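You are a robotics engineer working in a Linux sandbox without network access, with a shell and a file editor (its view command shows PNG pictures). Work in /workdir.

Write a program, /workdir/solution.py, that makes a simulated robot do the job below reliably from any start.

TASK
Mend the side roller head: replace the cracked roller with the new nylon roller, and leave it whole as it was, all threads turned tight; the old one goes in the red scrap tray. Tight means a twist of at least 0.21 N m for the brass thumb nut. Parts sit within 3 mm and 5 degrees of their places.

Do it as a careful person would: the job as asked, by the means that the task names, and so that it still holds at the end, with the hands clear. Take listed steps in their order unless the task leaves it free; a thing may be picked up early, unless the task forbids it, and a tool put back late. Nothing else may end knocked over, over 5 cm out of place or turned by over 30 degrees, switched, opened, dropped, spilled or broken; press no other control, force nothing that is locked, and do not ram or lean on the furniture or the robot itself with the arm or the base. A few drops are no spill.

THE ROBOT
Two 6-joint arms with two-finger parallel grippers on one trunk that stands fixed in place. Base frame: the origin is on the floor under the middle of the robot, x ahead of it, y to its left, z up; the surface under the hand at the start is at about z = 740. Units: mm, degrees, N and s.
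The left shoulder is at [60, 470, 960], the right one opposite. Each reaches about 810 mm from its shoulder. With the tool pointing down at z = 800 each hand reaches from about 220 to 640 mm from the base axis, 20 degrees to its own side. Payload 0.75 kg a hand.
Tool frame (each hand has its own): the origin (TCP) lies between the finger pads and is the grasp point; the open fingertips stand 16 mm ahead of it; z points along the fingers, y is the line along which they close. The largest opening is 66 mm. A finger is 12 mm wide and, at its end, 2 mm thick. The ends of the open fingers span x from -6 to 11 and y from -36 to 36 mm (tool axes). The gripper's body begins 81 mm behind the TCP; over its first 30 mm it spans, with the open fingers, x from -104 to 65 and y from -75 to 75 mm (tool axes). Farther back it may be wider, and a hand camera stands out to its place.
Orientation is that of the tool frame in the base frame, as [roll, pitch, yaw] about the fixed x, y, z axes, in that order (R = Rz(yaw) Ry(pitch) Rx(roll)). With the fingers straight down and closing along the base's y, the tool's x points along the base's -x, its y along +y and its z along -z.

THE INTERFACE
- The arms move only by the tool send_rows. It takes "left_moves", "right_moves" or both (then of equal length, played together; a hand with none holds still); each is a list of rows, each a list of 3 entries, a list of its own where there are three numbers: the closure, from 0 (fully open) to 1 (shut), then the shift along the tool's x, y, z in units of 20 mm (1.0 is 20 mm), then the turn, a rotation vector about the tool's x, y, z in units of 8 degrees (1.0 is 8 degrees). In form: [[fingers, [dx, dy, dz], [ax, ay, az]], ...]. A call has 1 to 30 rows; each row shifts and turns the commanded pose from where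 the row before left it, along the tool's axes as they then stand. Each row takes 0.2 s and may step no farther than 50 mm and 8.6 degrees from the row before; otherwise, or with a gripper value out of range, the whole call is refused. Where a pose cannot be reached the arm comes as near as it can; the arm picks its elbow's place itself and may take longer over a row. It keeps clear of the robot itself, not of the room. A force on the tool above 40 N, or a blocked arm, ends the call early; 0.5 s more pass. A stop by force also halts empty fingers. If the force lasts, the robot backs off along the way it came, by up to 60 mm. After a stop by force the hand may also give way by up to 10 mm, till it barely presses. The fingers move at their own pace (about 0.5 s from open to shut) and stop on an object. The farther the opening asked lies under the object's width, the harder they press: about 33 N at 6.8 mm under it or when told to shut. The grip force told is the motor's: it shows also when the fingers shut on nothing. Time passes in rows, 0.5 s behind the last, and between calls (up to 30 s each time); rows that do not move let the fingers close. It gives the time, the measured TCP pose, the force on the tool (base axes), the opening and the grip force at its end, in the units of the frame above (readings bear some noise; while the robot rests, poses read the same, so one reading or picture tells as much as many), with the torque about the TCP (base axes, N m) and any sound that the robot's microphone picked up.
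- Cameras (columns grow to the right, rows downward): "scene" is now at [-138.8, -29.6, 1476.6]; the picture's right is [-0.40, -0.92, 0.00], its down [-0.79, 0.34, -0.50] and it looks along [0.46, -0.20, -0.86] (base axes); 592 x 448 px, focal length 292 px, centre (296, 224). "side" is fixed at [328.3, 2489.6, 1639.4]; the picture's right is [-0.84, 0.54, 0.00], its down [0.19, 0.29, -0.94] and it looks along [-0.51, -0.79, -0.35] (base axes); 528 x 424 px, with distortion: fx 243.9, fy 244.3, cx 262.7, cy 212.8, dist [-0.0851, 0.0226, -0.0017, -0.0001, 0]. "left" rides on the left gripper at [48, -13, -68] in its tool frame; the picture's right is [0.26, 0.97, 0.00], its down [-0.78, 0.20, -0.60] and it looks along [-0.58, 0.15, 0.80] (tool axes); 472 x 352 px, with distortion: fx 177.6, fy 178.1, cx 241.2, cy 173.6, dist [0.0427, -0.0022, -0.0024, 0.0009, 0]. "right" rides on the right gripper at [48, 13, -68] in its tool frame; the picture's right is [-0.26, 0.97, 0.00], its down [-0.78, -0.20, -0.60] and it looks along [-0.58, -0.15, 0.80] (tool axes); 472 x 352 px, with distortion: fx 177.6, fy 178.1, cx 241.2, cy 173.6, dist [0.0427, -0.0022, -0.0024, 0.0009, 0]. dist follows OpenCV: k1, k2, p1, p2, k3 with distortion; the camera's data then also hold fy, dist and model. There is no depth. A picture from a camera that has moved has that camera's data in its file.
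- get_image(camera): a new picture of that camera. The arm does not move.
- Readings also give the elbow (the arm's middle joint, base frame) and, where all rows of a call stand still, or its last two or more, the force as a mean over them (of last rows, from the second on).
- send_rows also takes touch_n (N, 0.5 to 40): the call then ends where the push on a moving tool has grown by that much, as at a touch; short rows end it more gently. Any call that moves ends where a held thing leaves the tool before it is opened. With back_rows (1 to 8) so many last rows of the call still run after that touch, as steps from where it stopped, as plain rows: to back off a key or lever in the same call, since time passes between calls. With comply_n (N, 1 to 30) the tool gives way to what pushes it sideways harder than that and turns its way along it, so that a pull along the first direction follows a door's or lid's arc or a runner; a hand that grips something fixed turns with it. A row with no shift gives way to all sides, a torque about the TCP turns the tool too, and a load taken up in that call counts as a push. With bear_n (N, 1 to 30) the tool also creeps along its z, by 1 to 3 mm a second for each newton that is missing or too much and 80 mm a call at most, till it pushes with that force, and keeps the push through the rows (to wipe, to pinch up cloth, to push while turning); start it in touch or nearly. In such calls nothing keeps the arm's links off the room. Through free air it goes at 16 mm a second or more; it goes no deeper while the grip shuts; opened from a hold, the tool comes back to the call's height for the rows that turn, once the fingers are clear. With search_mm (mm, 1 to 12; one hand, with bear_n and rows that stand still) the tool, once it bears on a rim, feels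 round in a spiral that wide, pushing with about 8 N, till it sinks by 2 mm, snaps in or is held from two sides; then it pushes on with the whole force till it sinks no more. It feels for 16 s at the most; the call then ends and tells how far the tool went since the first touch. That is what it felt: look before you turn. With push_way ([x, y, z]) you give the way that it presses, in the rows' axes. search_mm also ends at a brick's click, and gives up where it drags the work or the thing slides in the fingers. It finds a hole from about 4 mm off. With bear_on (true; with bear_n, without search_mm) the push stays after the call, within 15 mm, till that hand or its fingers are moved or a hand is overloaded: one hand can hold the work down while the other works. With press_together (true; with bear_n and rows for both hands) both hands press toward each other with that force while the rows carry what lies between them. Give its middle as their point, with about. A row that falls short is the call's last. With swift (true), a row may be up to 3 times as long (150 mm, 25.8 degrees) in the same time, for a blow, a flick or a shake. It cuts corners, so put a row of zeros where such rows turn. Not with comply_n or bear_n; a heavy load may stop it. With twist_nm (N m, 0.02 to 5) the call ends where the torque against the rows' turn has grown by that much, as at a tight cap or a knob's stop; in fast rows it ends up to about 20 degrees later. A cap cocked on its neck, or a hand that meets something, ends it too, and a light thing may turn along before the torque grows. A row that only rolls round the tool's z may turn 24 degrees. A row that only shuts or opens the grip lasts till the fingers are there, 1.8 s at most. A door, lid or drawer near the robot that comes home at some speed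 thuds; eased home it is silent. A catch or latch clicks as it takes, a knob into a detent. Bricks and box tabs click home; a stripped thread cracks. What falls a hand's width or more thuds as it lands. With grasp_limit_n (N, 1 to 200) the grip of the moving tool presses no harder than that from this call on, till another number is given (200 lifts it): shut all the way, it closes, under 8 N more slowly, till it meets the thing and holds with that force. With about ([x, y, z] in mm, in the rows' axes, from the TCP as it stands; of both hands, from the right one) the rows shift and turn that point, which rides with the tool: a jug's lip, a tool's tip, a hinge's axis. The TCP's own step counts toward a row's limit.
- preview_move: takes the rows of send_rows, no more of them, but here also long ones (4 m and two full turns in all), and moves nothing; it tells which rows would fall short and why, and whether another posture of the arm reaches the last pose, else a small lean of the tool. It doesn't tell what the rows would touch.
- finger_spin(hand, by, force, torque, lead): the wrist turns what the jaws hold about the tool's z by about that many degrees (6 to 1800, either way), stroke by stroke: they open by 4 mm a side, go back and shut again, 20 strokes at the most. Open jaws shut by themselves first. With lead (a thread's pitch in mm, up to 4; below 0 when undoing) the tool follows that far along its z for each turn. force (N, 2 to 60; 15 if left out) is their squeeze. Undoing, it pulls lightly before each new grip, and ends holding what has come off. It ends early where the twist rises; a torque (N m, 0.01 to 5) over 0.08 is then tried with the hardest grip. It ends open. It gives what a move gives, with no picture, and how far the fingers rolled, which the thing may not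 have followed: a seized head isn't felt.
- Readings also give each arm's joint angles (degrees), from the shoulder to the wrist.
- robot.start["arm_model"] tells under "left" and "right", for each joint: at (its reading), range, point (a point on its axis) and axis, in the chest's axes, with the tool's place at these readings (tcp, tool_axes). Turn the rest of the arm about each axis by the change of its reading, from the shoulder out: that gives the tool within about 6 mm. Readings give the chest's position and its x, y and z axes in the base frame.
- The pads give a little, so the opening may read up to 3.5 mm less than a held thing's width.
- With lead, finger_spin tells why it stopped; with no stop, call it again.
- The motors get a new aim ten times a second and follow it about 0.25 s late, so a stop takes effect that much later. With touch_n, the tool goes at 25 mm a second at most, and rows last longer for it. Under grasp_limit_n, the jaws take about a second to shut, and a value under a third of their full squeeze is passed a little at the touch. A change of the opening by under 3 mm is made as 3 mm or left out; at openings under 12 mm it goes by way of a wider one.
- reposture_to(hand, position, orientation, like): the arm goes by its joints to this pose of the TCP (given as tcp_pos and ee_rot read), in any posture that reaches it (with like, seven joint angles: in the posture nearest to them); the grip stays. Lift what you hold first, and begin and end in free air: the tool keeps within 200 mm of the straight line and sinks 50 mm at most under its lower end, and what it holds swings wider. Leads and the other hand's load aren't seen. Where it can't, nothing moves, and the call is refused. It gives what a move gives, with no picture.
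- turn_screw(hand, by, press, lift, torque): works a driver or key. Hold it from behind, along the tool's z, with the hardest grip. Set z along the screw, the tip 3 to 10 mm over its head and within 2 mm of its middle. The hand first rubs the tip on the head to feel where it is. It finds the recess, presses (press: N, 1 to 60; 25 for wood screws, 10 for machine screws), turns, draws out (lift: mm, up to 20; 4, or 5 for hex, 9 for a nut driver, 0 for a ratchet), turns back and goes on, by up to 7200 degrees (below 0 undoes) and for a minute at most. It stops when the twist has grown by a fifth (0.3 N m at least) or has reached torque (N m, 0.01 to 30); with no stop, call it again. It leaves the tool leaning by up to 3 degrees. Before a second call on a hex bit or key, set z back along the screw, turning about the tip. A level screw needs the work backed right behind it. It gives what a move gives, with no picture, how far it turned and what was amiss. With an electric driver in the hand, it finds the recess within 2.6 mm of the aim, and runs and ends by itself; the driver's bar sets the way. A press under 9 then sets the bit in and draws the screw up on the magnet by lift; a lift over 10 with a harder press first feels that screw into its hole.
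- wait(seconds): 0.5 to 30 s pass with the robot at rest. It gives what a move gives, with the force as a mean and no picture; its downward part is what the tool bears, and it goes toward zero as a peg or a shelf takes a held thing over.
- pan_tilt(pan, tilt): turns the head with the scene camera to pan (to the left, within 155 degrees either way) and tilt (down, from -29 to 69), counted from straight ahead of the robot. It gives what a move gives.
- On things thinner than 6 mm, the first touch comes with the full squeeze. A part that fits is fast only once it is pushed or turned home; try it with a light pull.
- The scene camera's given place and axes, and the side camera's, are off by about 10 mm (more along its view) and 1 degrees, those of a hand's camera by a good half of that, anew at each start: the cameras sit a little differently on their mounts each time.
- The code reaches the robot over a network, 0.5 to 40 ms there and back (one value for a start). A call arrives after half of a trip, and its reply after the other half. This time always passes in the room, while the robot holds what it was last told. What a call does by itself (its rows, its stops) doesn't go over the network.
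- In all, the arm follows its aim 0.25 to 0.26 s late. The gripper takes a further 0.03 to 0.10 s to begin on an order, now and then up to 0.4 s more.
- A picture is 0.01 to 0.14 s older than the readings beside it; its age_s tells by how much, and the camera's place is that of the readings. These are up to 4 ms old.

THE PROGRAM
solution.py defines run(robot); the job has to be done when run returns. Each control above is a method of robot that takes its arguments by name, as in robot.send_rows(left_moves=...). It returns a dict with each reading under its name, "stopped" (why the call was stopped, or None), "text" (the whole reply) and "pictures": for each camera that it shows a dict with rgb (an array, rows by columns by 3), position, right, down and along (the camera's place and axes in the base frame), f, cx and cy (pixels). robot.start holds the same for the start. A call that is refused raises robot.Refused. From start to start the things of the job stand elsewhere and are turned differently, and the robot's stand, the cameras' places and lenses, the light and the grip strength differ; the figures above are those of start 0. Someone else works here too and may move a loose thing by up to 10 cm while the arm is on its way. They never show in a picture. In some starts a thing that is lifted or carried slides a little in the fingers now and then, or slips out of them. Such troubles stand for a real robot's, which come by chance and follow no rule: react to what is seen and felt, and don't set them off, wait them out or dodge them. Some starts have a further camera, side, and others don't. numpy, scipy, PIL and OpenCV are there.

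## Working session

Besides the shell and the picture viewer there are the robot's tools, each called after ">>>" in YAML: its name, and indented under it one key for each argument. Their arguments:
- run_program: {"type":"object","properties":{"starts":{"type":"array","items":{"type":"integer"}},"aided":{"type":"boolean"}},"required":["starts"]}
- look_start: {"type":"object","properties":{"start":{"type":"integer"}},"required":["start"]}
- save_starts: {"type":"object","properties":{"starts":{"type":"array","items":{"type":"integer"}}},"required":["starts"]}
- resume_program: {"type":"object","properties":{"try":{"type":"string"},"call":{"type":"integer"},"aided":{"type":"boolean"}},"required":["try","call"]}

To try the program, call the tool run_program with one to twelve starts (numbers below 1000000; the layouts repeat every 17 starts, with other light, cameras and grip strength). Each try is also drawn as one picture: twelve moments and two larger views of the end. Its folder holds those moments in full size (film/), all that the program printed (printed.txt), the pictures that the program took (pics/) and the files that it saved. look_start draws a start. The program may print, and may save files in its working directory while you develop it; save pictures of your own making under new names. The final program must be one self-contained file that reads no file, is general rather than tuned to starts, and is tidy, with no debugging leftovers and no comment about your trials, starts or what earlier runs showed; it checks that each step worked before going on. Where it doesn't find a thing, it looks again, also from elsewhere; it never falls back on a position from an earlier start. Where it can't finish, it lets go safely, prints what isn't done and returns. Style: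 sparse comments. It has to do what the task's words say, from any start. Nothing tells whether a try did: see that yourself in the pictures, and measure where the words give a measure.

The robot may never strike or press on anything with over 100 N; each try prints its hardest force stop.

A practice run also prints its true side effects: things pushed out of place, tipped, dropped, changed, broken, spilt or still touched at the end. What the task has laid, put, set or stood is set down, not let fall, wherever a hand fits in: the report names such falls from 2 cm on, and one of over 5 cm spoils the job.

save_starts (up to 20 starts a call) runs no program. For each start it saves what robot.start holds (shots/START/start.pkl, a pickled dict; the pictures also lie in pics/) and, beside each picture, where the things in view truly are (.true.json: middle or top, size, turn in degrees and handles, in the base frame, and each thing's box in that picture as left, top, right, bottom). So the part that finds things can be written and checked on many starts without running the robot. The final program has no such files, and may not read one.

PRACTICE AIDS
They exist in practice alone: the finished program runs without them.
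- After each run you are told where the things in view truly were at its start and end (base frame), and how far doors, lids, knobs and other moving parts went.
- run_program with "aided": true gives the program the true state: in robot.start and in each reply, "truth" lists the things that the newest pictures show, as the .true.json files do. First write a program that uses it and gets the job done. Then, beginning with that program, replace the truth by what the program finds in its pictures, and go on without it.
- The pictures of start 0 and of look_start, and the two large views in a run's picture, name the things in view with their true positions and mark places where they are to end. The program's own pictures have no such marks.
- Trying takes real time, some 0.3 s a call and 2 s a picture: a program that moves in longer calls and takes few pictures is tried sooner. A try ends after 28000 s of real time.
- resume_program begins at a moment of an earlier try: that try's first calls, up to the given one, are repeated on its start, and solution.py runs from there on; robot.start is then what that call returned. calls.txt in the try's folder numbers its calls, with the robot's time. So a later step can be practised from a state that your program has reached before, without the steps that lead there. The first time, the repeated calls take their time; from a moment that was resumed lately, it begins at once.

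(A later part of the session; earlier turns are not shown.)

```bash
cd /workdir; ls; wc -l src/*.py dev/*.py; cat mk.sh; cat src/a_geo.py src/b_see.py
```

```text
dev
mk.sh
pics
runs
shots
solution.py
src
start0
tmp
  207 src/a_geo.py
  236 src/b_see.py
  201 src/c_arm.py
  583 src/d_job.py
   45 dev/base0.py
   31 dev/common.py
   40 dev/e1.py
   23 dev/e2.py
   29 dev/e3.py
   26 dev/e4.py
   21 dev/e5.py
   21 dev/e6.py
   26 dev/e7.py
   25 dev/e8.py
  170 dev/geo.py
   44 dev/harness.py
   25 dev/sheet.py
   85 dev/trace.py
 1838 total
#!/bin/bash
# mk.sh [from_run step call0 [until]]
cd /workdir; cat src/*.py dev/harness.py dev/trace.py > solution.py
echo "FROM,STEP,CALL0,UNTIL='$1',${2:-0},${3:-0},${4:-12}" >> solution.py
python -m pyflakes solution.py 2>/dev/null | head; python -c "import ast;ast.parse(open('solution.py').read())"
"""Replace the cracked roller of the side roller head.

Units are mm and degrees. Places are kept in the head's frame: its origin lies on the bench under
the middle post, y runs along the row of posts, z points up. The arms read their own pose only
roughly, so each one keeps a model of its errors and corrects it from its hand camera.
"""
from itertools import combinations

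import cv2
import numpy as np
from scipy.ndimage import map_coordinates

UP = np.array([0., 0., 1.])
BENCH_Z = 740.


class Failed(Exception):
    """The job cannot go on."""


class Slipped(Exception):
    """The held part has left the fingers."""


# ---------------------------------------------------------------- geometry

def rot(v):
    return cv2.Rodrigues(np.radians(np.array(v, float)))[0]


def rotvec(R):
    s = np.array([R[2, 1] - R[1, 2], R[0, 2] - R[2, 0], R[1, 0] - R[0, 1]]) / 2
    angle = np.arctan2(np.linalg.norm(s), (np.trace(R) - 1) / 2)
    return np.degrees(angle * unit(s) if angle < 3.1 else cv2.Rodrigues(R)[0].ravel())


def frame(R=np.eye(3), p=(0, 0, 0)):
    T = np.eye(4)
    T[:3, :3], T[:3, 3] = R, p
    return T


def shift(x=0., y=0., z=0.):
    return frame(p=(x, y, z))


def yawed(angle):
    return frame(rot([0, 0, angle]))


def bearing(v):
    return np.degrees(np.arctan2(v[1], v[0]))


def apart(A, B):
    return np.hypot(*(A - B)[:2, 3])


def upright(T):
    return shift(*T[:3, 3]) @ yawed(bearing(T[:, 0]))


def inv(T):
    return frame(T[:3, :3].T, -T[:3, :3].T @ T[:3, 3])


def apply(T, points):
    return np.asarray(points, float) @ T[:3, :3].T + T[:3, 3]


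def unit(v):
    return v / np.maximum(np.linalg.norm(v, axis=-1, keepdims=True), 1e-12)


def twist(x):
    return frame(rot(x[3:]), x[:3])


def untwist(T):
    return np.r_[T[:3, 3], rotvec(T[:3, :3])]


def turn_about(point, v):
    R = rot(v)
    return frame(R, point - R @ point)


def gap(A, B):
    """Shift and turn from pose A to pose B, in the axes that both are given in."""
    return np.r_[B[:3, 3] - A[:3, 3], rotvec(B[:3, :3] @ A[:3, :3].T)]


def nudge(T, d):
    return frame(rot(d[3:]) @ T[:3, :3], T[:3, 3] + d[:3])


def from_axes(axes, p):
    U, _, V = np.linalg.svd(np.array(axes, float).T)
    return frame(U @ V, p)


def tilt(T):
    return np.degrees(np.arccos(np.clip(T[2, 2], -1, 1)))


def spread(*sigmas):
    return np.diag(np.square(np.array(sigmas, float)))


# ---------------------------------------------------------------- shapes

class Box:
    def __init__(self, lo, hi):
        self.lo, self.hi = np.array(lo, float), np.array(hi, float)

    def outline(self, eye):
        """Points and tangents of the edges that face the eye."""
        points, tangents = [], []
        for a in range(3):
            b, c = (a + 1) % 3, (a + 2) % 3
            n = max(1, int((self.hi[a] - self.lo[a]) / 3))
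            for pb, sb in ((self.lo[b], -1), (self.hi[b], 1)):
                for pc, sc in ((self.lo[c], -1), (self.hi[c], 1)):
                    if (eye[b] - pb) * sb > 0 or (eye[c] - pc) * sc > 0:
                        p = np.empty((n, 3))
                        p[:, a] = self.lo[a] + (np.arange(n) + .5) / n * (self.hi[a] - self.lo[a])
                        p[:, b], p[:, c] = pb, pc
                        points.append(p)
                        tangents.append(np.tile(np.eye(3)[a], (n, 1)))
        return np.vstack(points), np.vstack(tangents)

    def hit(self, eye, rays, shrink):
        """Distance at which each ray enters the shape."""
        rays = np.where(abs(rays) < 1e-9, 1e-9, rays)
        a, b = (self.lo + shrink - eye) / rays, (self.hi - shrink - eye) / rays
        near, far = np.minimum(a, b).max(1), np.maximum(a, b).min(1)
        return np.where((near < far) & (near > 0), near, np.inf)

    def distance(self, points):
        return np.linalg.norm(points - np.clip(points, self.lo, self.hi), axis=1)


class Lathe:
    """A turned shape: its profile of (r, z) from the foot up, and the circles that show as edges."""

    def __init__(self, profile, circles):
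        self.profile, self.circles = np.array(profile, float), circles
        r, height = self.profile.max(0)
        self.lo, self.hi = np.array([-r, -r, 0]), np.array([r, r, height])
        self.bands = [(a, b) for a, b in zip(self.profile, self.profile[1:]) if b[1] > a[1]]

    def outline(self, eye):
        parts = []
        for r, z in self.circles:
            parts.append(self.circle(r, z))
        for (a, b), (c, d) in zip(self.bands, self.bands[1:]):
            if np.allclose(b, c) and tuple(b) not in self.circles:
                p, t = self.circle(*b)
                out = unit(p * [1, 1, 0])
                faces = [((out * e[1] - UP * e[0]) * (eye - p)).sum(1) > 0 for e in (b - a, d - c)]
                parts.append((p[faces[0] != faces[1]], t[faces[0] != faces[1]]))
        far, way = np.hypot(eye[0], eye[1]), np.arctan2(eye[1], eye[0])
        for a, b in self.bands:
            e = unit(b - a)
            cos = (e[1] * a[0] - e[0] * (a[1] - eye[2])) / (e[1] * far + 1e-9)
            if abs(cos) < 1:
                n = max(1, int(np.linalg.norm(b - a) / 2))
                r, z = (a + (np.arange(n)[:, None] + .5) / n * (b - a)).T
                for angle in (way + np.arccos(cos), way - np.arccos(cos)):
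                    out = np.array([np.cos(angle), np.sin(angle), 0])
                    parts.append((r[:, None] * out + z[:, None] * UP, np.tile(e[0] * out + e[1] * UP, (n, 1))))
        return np.vstack([p for p, _ in parts]), np.vstack([t for _, t in parts])

    @staticmethod
    def circle(r, z):
        a = np.linspace(0, 2 * np.pi, int(np.clip(np.pi * r, 20, 72)), endpoint=False)
        return np.c_[r * np.cos(a), r * np.sin(a), z + 0 * a], np.c_[-np.sin(a), np.cos(a), 0 * a]

    def hit(self, eye, rays, shrink):
        best = np.full(len(rays), np.inf)
        dz = np.where(abs(rays[:, 2]) < 1e-6, 1e-6, rays[:, 2])
        for a, b in self.bands:
            k = (b[0] - a[0]) / (b[1] - a[1])
            r = a[0] - shrink + k * (eye[2] - a[1])
            ends = [(z - eye[2]) / dz for z in (a[1] + shrink * (k == 0), b[1] - shrink * (k == 0))]
            t0, t1 = np.minimum(*ends), np.maximum(*ends)
            A = rays[:, 0] ** 2 + rays[:, 1] ** 2 - (k * dz) ** 2 + 1e-12
            B = rays[:, :2] @ eye[:2] - r * k * dz
            C = eye[:2] @ eye[:2] - r * r
            root = (-B - np.sqrt(np.maximum(B * B - A * C, 0))) / A
            through_wall = np.where((B * B > A * C) & (root >= t0) & (root <= t1), root, np.inf)
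            t = np.where(A * t0 * t0 + 2 * B * t0 + C < 0, t0, through_wall)
            best = np.minimum(best, np.where(t > 0, t, np.inf))
        return best

    def distance(self, points):
        out = np.hypot(points[:, 0], points[:, 1]) - self.hi[0]
        return np.hypot(np.maximum(out, 0), points[:, 2] - np.clip(points[:, 2], 0, self.hi[2]))


POSTS = (-85., 0., 85.)
BASE = Box((-42, -130, 0), (42, 130, 16))
BAR = Box((-110, -14, 0), (110, 14, 12))
NUT = Lathe([(7, 0), (7, 5), (14.6, 5), (14.6, 16)], [(14.6, 5), (14.6, 16), (4.3, 16)])
STEEL = Lathe([(19.2, 0), (19.2, 16), (22.9, 16), (22.9, 28)], [(19.2, 0), (22.9, 16), (22.9, 28), (6.5, 28)])
NYLON = Lathe([(28, 0), (28, 12), (26.9, 15), (24.4, 20), (21.8, 25), (20.6, 30), (20, 35), (19.6, 40)],
              [(28, 0), (19.6, 40), (6.5, 40)])


# ---------------------------------------------------------------- pictures

def finger_edges(width):
    """The straight edges of both fingers in the tool frame: [finger, edge, end, xyz]."""
    inner, outer = np.array([-1.65, -.07, 16]), np.array([8.05, 1.99, 16])
    a, b = np.array([-.372, .103, -1]), np.array([.197, .433, -1])
    edges = np.array([(inner + 45 * a, inner + 1.5 * a), ((-.2, -.06, 16), (6.6, 0, 16)),
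                      (outer + 1.5 * b, outer + 22 * b)]) + [0, width / 2, 0]
    return np.array([edges * [1, -1, 1], edges])


class View:
    def __init__(self, picture, width):
        self.rgb, self.width = picture['rgb'], width
        self.read = from_axes([picture[k] for k in ('right', 'down', 'along')], picture['position'])
        self.focal = np.array([picture['f'], picture.get('fy', picture['f'])])
        self.centre = np.array([picture['cx'], picture['cy']])
        self.lens = np.array(picture.get('dist', np.zeros(5)), float)
        self.image = cv2.GaussianBlur(self.rgb.astype(np.float32), (0, 0), .7)
        soft = cv2.GaussianBlur(self.image, (0, 0), 1.2)
        self.gx, self.gy = cv2.Sobel(soft, -1, 1, 0) / 8, cv2.Sobel(soft, -1, 0, 1) / 8
        self.size = np.array(self.rgb.shape[1::-1])
        self.hidden = np.zeros(self.rgb.shape[:2], bool)

    def distort(self, x):
        k1, k2, p1, p2, k3 = self.lens
        a, b = x[..., 0], x[..., 1]
        r2 = np.minimum(a * a + b * b, 6)
        g = 1 + r2 * (k1 + r2 * (k2 + r2 * k3))
        return np.stack([a * g + 2 * p1 * a * b + p2 * (r2 + 2 * a * a),
                         b * g + 2 * p2 * a * b + p1 * (r2 + 2 * b * b)], -1)

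    def pixels(self, points):
        return self.distort(points[..., :2] / np.maximum(points[..., 2:], 1e-3)) * self.focal + self.centre

    def rays(self, uv):
        x = goal = (np.asarray(uv, float) - self.centre) / self.focal
        for _ in range(8):
            x = x + goal - self.distort(x)
        return unit(np.concatenate([x, np.ones_like(x[..., :1])], -1))

    def colours(self, uv):
        return np.stack([map_coordinates(self.image[..., c], [uv[..., 1], uv[..., 0]], order=1, mode='nearest')
                         for c in range(3)], -1)

    def index(self, uv):
        u = np.clip(np.round(uv), 0, self.size - 1).astype(int)
        return u[..., 1], u[..., 0]

    def inside(self, uv):
        return ((uv > 3) & (uv < self.size - 4)).all(-1)

    def shows(self, uv):
        return self.inside(uv) & ~self.hidden[self.index(uv)]

    def hide_fingers(self, mount):
        mask = np.zeros(self.hidden.shape, np.uint8)
        t = np.linspace(0, 1, 20)[:, None]
        for side, ((a1, a0), _, (b0, b1)) in zip((-1, 1), finger_edges(self.width)):
            rim = np.vstack([b0 + (2.6 - 2.675 * t) * (b1 - b0), a0 + (1.735 * t - .035) * (a1 - a0)])
            uv = self.pixels(apply(inv(mount), rim))
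            far = [uv[-1] + 3 * (uv[-1] - uv[-6]), [uv[0, 0] + side * 900, 1500], uv[0] + 8 * (uv[0] - uv[6])]
            cv2.fillPoly(mask, [np.clip(np.vstack([uv, far]), -5000, 5000).round().astype(np.int32)], 1)
        self.hidden = cv2.dilate(mask, np.ones((7, 7), np.uint8)) > 0

    def edges_near(self, uv, normals, reach):
        """Offset along each normal to the likeliest edge, and that edge's strength."""
        s = np.arange(-reach - 1.5, reach + 1.51, .5)
        line = self.colours(uv[:, None] + s[:, None] * normals[:, None])
        d, s = np.linalg.norm(line[:, 2:] - line[:, :-2], axis=2), s[2:-2]
        peaks = (d[:, 1:-1] >= d[:, :-2]) & (d[:, 1:-1] > d[:, 2:])
        score = np.where(peaks, np.sqrt(d[:, 1:-1]) * np.exp(-.5 * (s / reach) ** 2), 0)
        i, j = np.arange(len(uv)), score.argmax(1)
        a, b, c = d[i, j], d[i, j + 1], d[i, j + 2]
        fine = .25 * np.clip((a - c) / np.minimum(a - 2 * b + c, -1e-6), -1, 1)
        return s[j] + fine, np.where(peaks.any(1), b, 0)

    def best_slide(self, uv, normals, reach):
        """The shift of an outline, in pixels, that lays it best on the picture's edges, and how well."""
        steps = np.arange(-reach, reach + 1, 2)
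        slides = np.stack(np.meshgrid(steps, steps), -1).reshape(-1, 2)
        keep = slice(None, None, 1 + len(uv) // 150)
        at, nx, ny = self.index(uv[keep] + slides[:, None]), normals[keep, :1], normals[keep, 1:]
        gx, gy = self.gx[at], self.gy[at]
        across, along = np.linalg.norm(gx * nx + gy * ny, axis=2), np.linalg.norm(gx * ny - gy * nx, axis=2)
        score = (np.clip(across - along, 0, 5) * ~self.hidden[at]).mean(1)
        return slides[score.argmax()], score.max()

    def on_plane(self, T, uv, z):
        """Where the pixels' rays meet the height z of a frame whose pose in the camera is T."""
        eye, rays = inv(T)[:3, 3], self.rays(uv) @ T[:3, :3]
        return eye + rays * (z - eye[2]) / np.minimum(rays[..., 2:], -1e-3)

    def blobs(self, test, least):
        """The pixels of each patch whose colour passes the test, largest first."""
        mask = test(*self.image.transpose(2, 0, 1) + 5) & ~self.hidden
        n, labels, stats, _ = cv2.connectedComponentsWithStats(mask.astype(np.uint8))
        large = sorted((i for i in range(1, n) if stats[i, 4] >= least), key=lambda i: -stats[i, 4])
        return [np.argwhere(labels == i)[:, ::-1] for i in large]


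def silhouette(T, bodies):
    """Points and tangents, in the camera, of the edges that bodies (shape, pose) in frame T show."""
    placed = [(shape, T @ pose) for shape, pose in bodies]
    lines = [(shape.outline(inv(pose)[:3, 3]), pose) for shape, pose in placed]
    edges = np.vstack([np.c_[apply(pose, p), t @ pose[:3, :3].T] for (p, t), pose in lines])
    return edges[~covered(edges[:, :3], placed)]


def outline(view, T, bodies, covers=()):
    """The bodies' edge points that the picture shows, with their pixels and normals.

    Covers (shape, pose in the camera) only hide."""
    edges = silhouette(T, bodies)
    points = edges[:, :3]
    keep = (points[:, 2] > .45 * np.linalg.norm(points, axis=1)) & view.shows(view.pixels(points))
    points, tangents = np.hsplit(edges[keep & ~covered(points, covers)], 2)
    uv = view.pixels(points)
    t = unit(view.pixels(points + .05 * tangents) - uv)
    return apply(inv(T), points), uv, np.c_[-t[:, 1], t[:, 0]]


def covered(points, placed):
    far, hidden = np.linalg.norm(points, axis=1), np.zeros(len(points), bool)
    for shape, pose in placed:
        hidden |= shape.hit(inv(pose)[:3, 3], unit(points) @ pose[:3, :3], .3) < far - .3
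    return hidden


def slopes(view, T, points, normals):
    """How far each edge point moves along its normal for a unit twist of its frame."""
    uv = view.pixels(apply(T, points))
    return np.stack([((view.pixels(apply(T @ twist(d), points)) - uv) * normals).sum(1) * 100
                     for d in np.eye(6) / 100], 1)


class Fit:
    """A pose fitted to a picture's edges, from a guess T whose own twist has covariance cov."""

    def __init__(self, view, T, cov, bodies, covers=(), slide=0, reaches=(6, 4, 3, 2, 2)):
        self.x, self.T, self.cov, self.quality, self.count = np.zeros(6), T, cov, 0., 0
        self.uv = self.agrees = None
        prior = np.linalg.inv(cov)
        for reach in ((0,) if slide else ()) + reaches:
            points, uv, normals = outline(view, self.T, bodies, covers)
            if len(uv) < 25:
                self.quality = 0.
                return
            if reach:
                offset, strength = view.edges_near(uv, normals, reach)
            else:
                offset, strength = normals @ view.best_slide(uv, normals, slide)[0], np.full(len(uv), 15.)
            J, step, scale = slopes(view, self.T, points, normals), np.zeros(6), reach or 6
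            for n in range(8):
                miss = (offset - J @ step) / (scale / (4 if n > 1 else 2)) if reach else 0
                weight = np.clip(strength / 15, 0, 1) / (1 + miss ** 2) ** 2 / (scale / 2) ** 2
                info = J.T @ (J * weight[:, None]) + prior
                step = np.linalg.solve(info, J.T @ (weight * offset) - prior @ self.x)
            self.T = self.T @ twist(step)
            self.x = untwist(inv(T) @ self.T)
        self.cov, self.count = np.linalg.inv(info), len(uv)
        self.uv, self.agrees = uv, (abs(offset - J @ step) < .8) & (strength > 5)
        self.quality = self.agrees.mean()
        self.surprise = np.sqrt(self.x @ prior @ self.x)


def find_mount(views, given):
    """The camera's true pose in the tool frame, from the dark fingers at several openings."""
    t = np.linspace(0, 1, 25)[:, None, None, None]

    def edge_points(view, mount):
        edges = finger_edges(view.width)
        points = edges[:, :, 0] + t * (edges[:, :, 1] - edges[:, :, 0])
        uv = view.pixels(apply(inv(mount), points))
        d = unit(uv[-1] - uv[0]) * [[[1]], [[-1]]]
        normals = np.broadcast_to(np.stack([-d[..., 1], d[..., 0]], -1), uv.shape)
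        keep = view.inside(uv)
        keep[np.arange(25) % 4 > 0, :, 1] = False
        return points[keep], uv[keep], normals[keep]

    grid = np.mgrid[-12:12.1:1.2, -12:12.1:1.2, -18:22:2.5].reshape(3, -1).T
    score = 0
    for view in views:
        points, _, normals = edge_points(view, given)
        uv = view.pixels(apply(inv(given), points) - grid[:, None])
        light = np.log(view.image.mean(2) + 15)
        score += np.clip(light[view.index(uv + 3 * normals)] - light[view.index(uv - 3 * normals)], 0, .5).mean(1)
    mount = given @ frame(p=grid[score.argmax()])
    for reach in (6, 4, 3, 2, 2):
        J, offset, strength = [], [], []
        for view in views:
            points, uv, normals = edge_points(view, mount)
            o, s = view.edges_near(uv, normals, reach)
            at = uv + o[:, None] * normals
            outward = view.colours(at + 1.5 * normals).sum(1) > view.colours(at - 1.5 * normals).sum(1)
            J.append(slopes(view, inv(mount), points, normals))
            offset.append(o)
            strength.append(s * outward)
        J, offset, strength, step = np.vstack(J), np.concatenate(offset), np.concatenate(strength), np.zeros(6)
        for _ in range(10):
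            weight = np.clip(strength / 25, 0, 1) / (1 + ((offset - J @ step) / (reach / 4)) ** 2) ** 2
            step = np.linalg.solve(J.T @ (J * weight[:, None]) + .05 * np.eye(6), J.T @ (weight * offset))
        mount = inv(twist(step)) @ mount
    return twist([0, .15, 0, 0, -.25, .12]) @ mount, np.mean((abs(offset - J @ step) < .5) & (strength > 5))


def tint(view, uv):
    """The colour inside an outline over the colour around it."""
    middle = uv.mean(0)
    ring = uv + 7 * unit(uv - middle)
    hull = cv2.convexHull(uv.astype(np.float32))
    ring = ring[view.shows(ring) & [cv2.pointPolygonTest(hull, tuple(p), False) < 0 for p in ring]]
    if len(ring) < 3:
        return np.ones(3)
    return (np.median(view.colours(middle + .7 * (uv - middle)), 0) + 5) / (np.median(view.colours(ring), 0) + 5)


def sweep(view, T, body, nodes, covers, most=6):
    """The likeliest places of a body on the bench: its outline is slid over the picture around each node."""
    found = []
    for node in nodes:
        middle = apply(T @ node, [0, 0, 10])
        if middle[2] < .5 * np.linalg.norm(middle) or not view.shows(view.pixels(middle)):
            continue
        _, uv, normals = outline(view, T @ node, [body], covers)
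        if len(uv) >= 25:
            slide, score = view.best_slide(uv, normals, int(30 * view.focal[0] / middle[2]) + 1)
            place = view.on_plane(T, view.pixels(middle) + slide, 10)
            found.append((score, frame(node[:3, :3], place * [1, 1, 0])))
    best = []
    for _, place in sorted(found, key=lambda entry: -entry[0]):
        if len(best) < most and all(np.linalg.norm(gap(place, other)) > 6 for other in best):
            best.append(place)
    return best
```

```bash
cd /workdir; cat src/c_arm.py
```

```text
# ---------------------------------------------------------------- arms

JOINTS = [0, 1, 3, 4, 5, 6]
FRICTION = np.array([.08, .5, .2, .1, .1, .1])
OFFSETS = (1.2, 1.5, 2.5, 3, 3, 2)
WOBBLE = (.7, .7, .7, .2, .2, .15)
SPAN = 594.
STILL = np.zeros(6)


def pointing(lean):
    """The tool's turn in an upright frame: down, with its back leaning toward that frame's x."""
    return frame(rot([0, lean, 0]) @ rot([180, 0, 0]))


class Arm:
    """One arm. Poses that go in and out are those of the true tool, in the head's frame."""

    def __init__(self, robot, side):
        self.robot, self.side = robot, side
        start, model = robot.start, robot.start['arm_model'][side]
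        self.chest = from_axes(start['chest axes'], start['chest position'])
        self.axes = unit(np.array(model['axis'])[JOINTS])
        self.points, self.zero, self.limits = (np.array(model[k])[JOINTS] for k in ('point', 'at', 'range'))
        self.tool = from_axes(model['tool_axes'], model['tcp'])
        self.closure, self.lag = 0., np.zeros(6)
        self.load = self.held = None
        self.head, self.errors = shift(z=BENCH_Z), np.zeros(12)
        self.cov = spread(*OFFSETS, *WOBBLE, 1e-3, 1e-3, 3, .3, .3, 1e-3)
        self.note(start)
        self.seen_at = self.q
        self.given = self.mount = inv(self.kinematics(self.q)[0]) @ View(start['pictures'][side], 0).read

    def note(self, reply):
        self.reply, side = reply, self.side
        r, p, y = reply[side + '_ee_rot']
        read = frame(rot([0, 0, y]) @ rot([0, p, 0]) @ rot([r, 0, 0]), reply[side + '_tcp_pos'])
        self.q = self.solve(read, np.array(reply[side + '_joint angles'])[JOINTS])
        self.width = reply[side + '_width']

    def kinematics(self, q):
        T, axes, points = self.chest, [], []
        for axis, point, angle in zip(self.axes, self.points, q - self.zero):
            axes.append(T[:3, :3] @ axis)
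            points.append(apply(T, point))
            T = T @ turn_about(point, axis * angle)
        T, axes = T @ self.tool, np.array(axes)
        return T, np.vstack([np.radians(np.cross(axes, T[:3, 3] - points)).T, axes.T])

    def solve(self, goal, q):
        for _ in range(30):
            T, J = self.kinematics(q)
            d = gap(T, goal)
            if abs(d).max() < .005:
                break
            step = np.linalg.solve(J.T @ J + 1e-4 * np.eye(6), J.T @ d)
            q = q + step / max(1, abs(step).max() / 15)
        return q

    def pose(self, q=None, errors=None):
        errors = self.errors if errors is None else errors
        return inv(self.head) @ nudge(self.kinematics((self.q if q is None else q) + errors[:6])[0], errors[6:])

    def joints(self, pose, near):
        q = self.solve(nudge(self.head @ pose, -self.errors[6:]), near + self.errors[:6]) - self.errors[:6]
        inside = (q > self.limits[:, 0]).all() and (q < self.limits[:, 1]).all()
        if not inside or abs(gap(self.pose(q), pose)).max() > .5:
            raise Failed(f'the {self.side} arm does not reach {pose[:3, 3].round()}')
        return q

    def shoulder(self):
        return apply(inv(self.head) @ self.chest, self.points[1])

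    def stretch(self, pose):
        wrist = apply(inv(self.tool), self.points[4])
        return np.linalg.norm(apply(pose, wrist) - self.shoulder())

    def within_reach(self, pose):
        """The pose, drawn toward the shoulder as far as the arm's length demands."""
        while self.stretch(pose) > SPAN - 5:
            pose = shift(*3 * unit(self.shoulder() - pose[:3, 3])[:2]) @ pose
        return pose

    def facing(self, point):
        """An upright frame at the point whose x axis points to the shoulder."""
        return shift(*point) @ yawed(bearing(self.shoulder() - point))

    def vantage(self, point, distance, lean=20):
        return self.within_reach(self.facing(point) @ pointing(lean) @ shift(z=-distance))

    # ---- seeing

    def look(self):
        view = View(self.robot.get_image(camera=self.side)['pictures'][self.side], self.width)
        view.q = self.q = self.solve(view.read @ inv(self.given), self.q)
        view.hide_fingers(self.mount)
        return view

    def camera(self, view, errors=None):
        return self.pose(view.q, errors) @ self.mount

    def expect(self, view):
        """Let the local part of the error model fade; give the head's pose in the camera and its slopes."""
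        keep = np.exp(-np.linalg.norm((view.q - self.seen_at) / (12, 12, 20, 30, 30, 80)))
        fade = np.r_[np.ones(6), np.full(6, keep), np.ones(6)]
        self.errors, self.cov, self.seen_at = self.errors * fade[:12], self.cov * np.outer(fade, fade), view.q
        self.cov[6:12, 6:12] += spread(*WOBBLE) * (1 - keep ** 2 * .9)
        camera = self.camera(view)
        A = [untwist(camera @ inv(self.camera(view, self.errors + d))) * 100 for d in np.eye(12) / 100]
        return inv(camera), np.c_[np.array(A).T, np.eye(6)]

    def learn(self, x, cov, A):
        """Take in that the head shows twisted by x from where it was expected, with covariance cov."""
        S = A @ self.cov @ A.T
        gain = self.cov @ A.T @ np.linalg.inv(S)
        step = gain @ x
        self.errors, self.head = self.errors + step[:12], self.head @ twist(step[12:])
        self.cov = self.cov - gain @ (S - cov) @ gain.T

    def anchor(self, view, T):
        """Take the head to stand where this picture has it, at pose T in the camera."""
        found = upright(self.camera(view) @ T)
        self.head = self.head @ shift(z=-found[2, 3]) @ found
        self.cov[12:, 12:] += spread(40, 40, 0, 0, 0, 10)
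        expected, A = self.expect(view)
        self.learn(untwist(inv(expected) @ T), spread(2, 2, 3, .7, .7, .5), A)

    # ---- moving

    def rows(self, rows, **options):
        """Send rows of (shift, turn) in the tool's axes. True if the move was stopped early."""
        moves = [[self.closure, (np.array(d[:3]) / 20).tolist(), (np.array(d[3:]) / 8).tolist()] for d in rows]
        for i in range(0, len(moves), 30):
            self.note(self.robot.send_rows(**{self.side + '_moves': moves[i:i + 30]}, **options))
            stopped = self.reply['stopped'] or any(key.startswith('stopped in') for key in self.reply)
            if stopped:
                self.lag = np.zeros(6)
            if self.load and abs(self.width - self.load.width) > 7:
                raise Slipped
            if stopped:
                return True
        return False

    def steps(self, aims):
        aim, rows = self.kinematics(self.q + self.lag)[0], []
        for q in aims:
            before, aim = aim, self.kinematics(q)[0]
            d = untwist(inv(before) @ aim)
            n = int(max(np.linalg.norm(d[:3]) / 49, np.linalg.norm(d[3:]) / 8.5)) + 1
            rows += [np.r_[d[:3] @ rot(d[3:] * i / n), d[3:]] / n for i in range(n)]
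        return rows

    def follow(self, poses, lead=5, first=(), **options):
        """Run through the poses, one a row, leading each joint by its friction. True if stopped early."""
        q, lag, aims, start = self.q, self.lag, [], self.q + self.lag
        for pose in poses:
            before, q = q, self.joints(pose, q)
            lag = np.clip(lag + (q - before) * lead, -FRICTION, FRICTION)
            aims.append(q + lag)
        if self.rows(list(first) + self.steps(aims), **options):
            return True
        self.lag = np.where(abs(q + lag - start) > 3 * FRICTION, lag, np.clip(q + lag - self.q, -FRICTION, FRICTION))
        return False

    def go(self, *goals, step=25., **options):
        poses = [self.pose()]
        for goal in goals:
            start, d = poses[-1], gap(poses[-1], goal)
            n = int(max(np.linalg.norm(d[:3]) / step, np.linalg.norm(d[3:]) / 7)) + 1
            poses += [nudge(start, d * (i + 1) / n) for i in range(n)]
        return self.follow(poses[1:], **options)

    def glide(self, goal, short=0.):
        """Come down to the goal, or to so much above it. False if something is in the way.

        Waist and shoulder stick the most, so they keep still: the elbow lowers the hand, the wrist aims it."""
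        tip, weights = shift(z=20), np.array([1, 1, 1, .02, .02, 1])
        for _ in range(16):
            here = self.pose() @ tip
            J = np.array([gap(here, self.pose(self.q + d) @ tip) * 100 for d in np.eye(6) / 100]).T
            down = np.r_[0, 0, 1, -np.linalg.solve(J[3:, 3:], J[3:, 2])]
            down /= -(J @ down)[2]
            ways = np.c_[down, np.eye(6)[:, 3:]]
            x = np.linalg.lstsq(J @ ways * weights[:, None], gap(here, goal @ tip) * weights, rcond=None)[0]
            if x[0] < short + 1.2:
                return True
            step = ways @ np.r_[np.clip(x[0] - short, 2, 5), .7 * x[1:]]
            aims = [self.q + self.lag + step * share for share in (.4, 1)]
            if self.rows(self.steps(aims)) or self.reply[self.side + '_ft_force'][2] > 14:
                break
        return False

    def grip(self, width):
        self.closure = float(np.clip(1 - width / 66, 0, 1))
        self.rows([STILL] * 2)
        return self.width

    def twist_felt(self):
        return -self.kinematics(self.q)[0][:3, 2] @ self.reply[self.side + '_moment']
```

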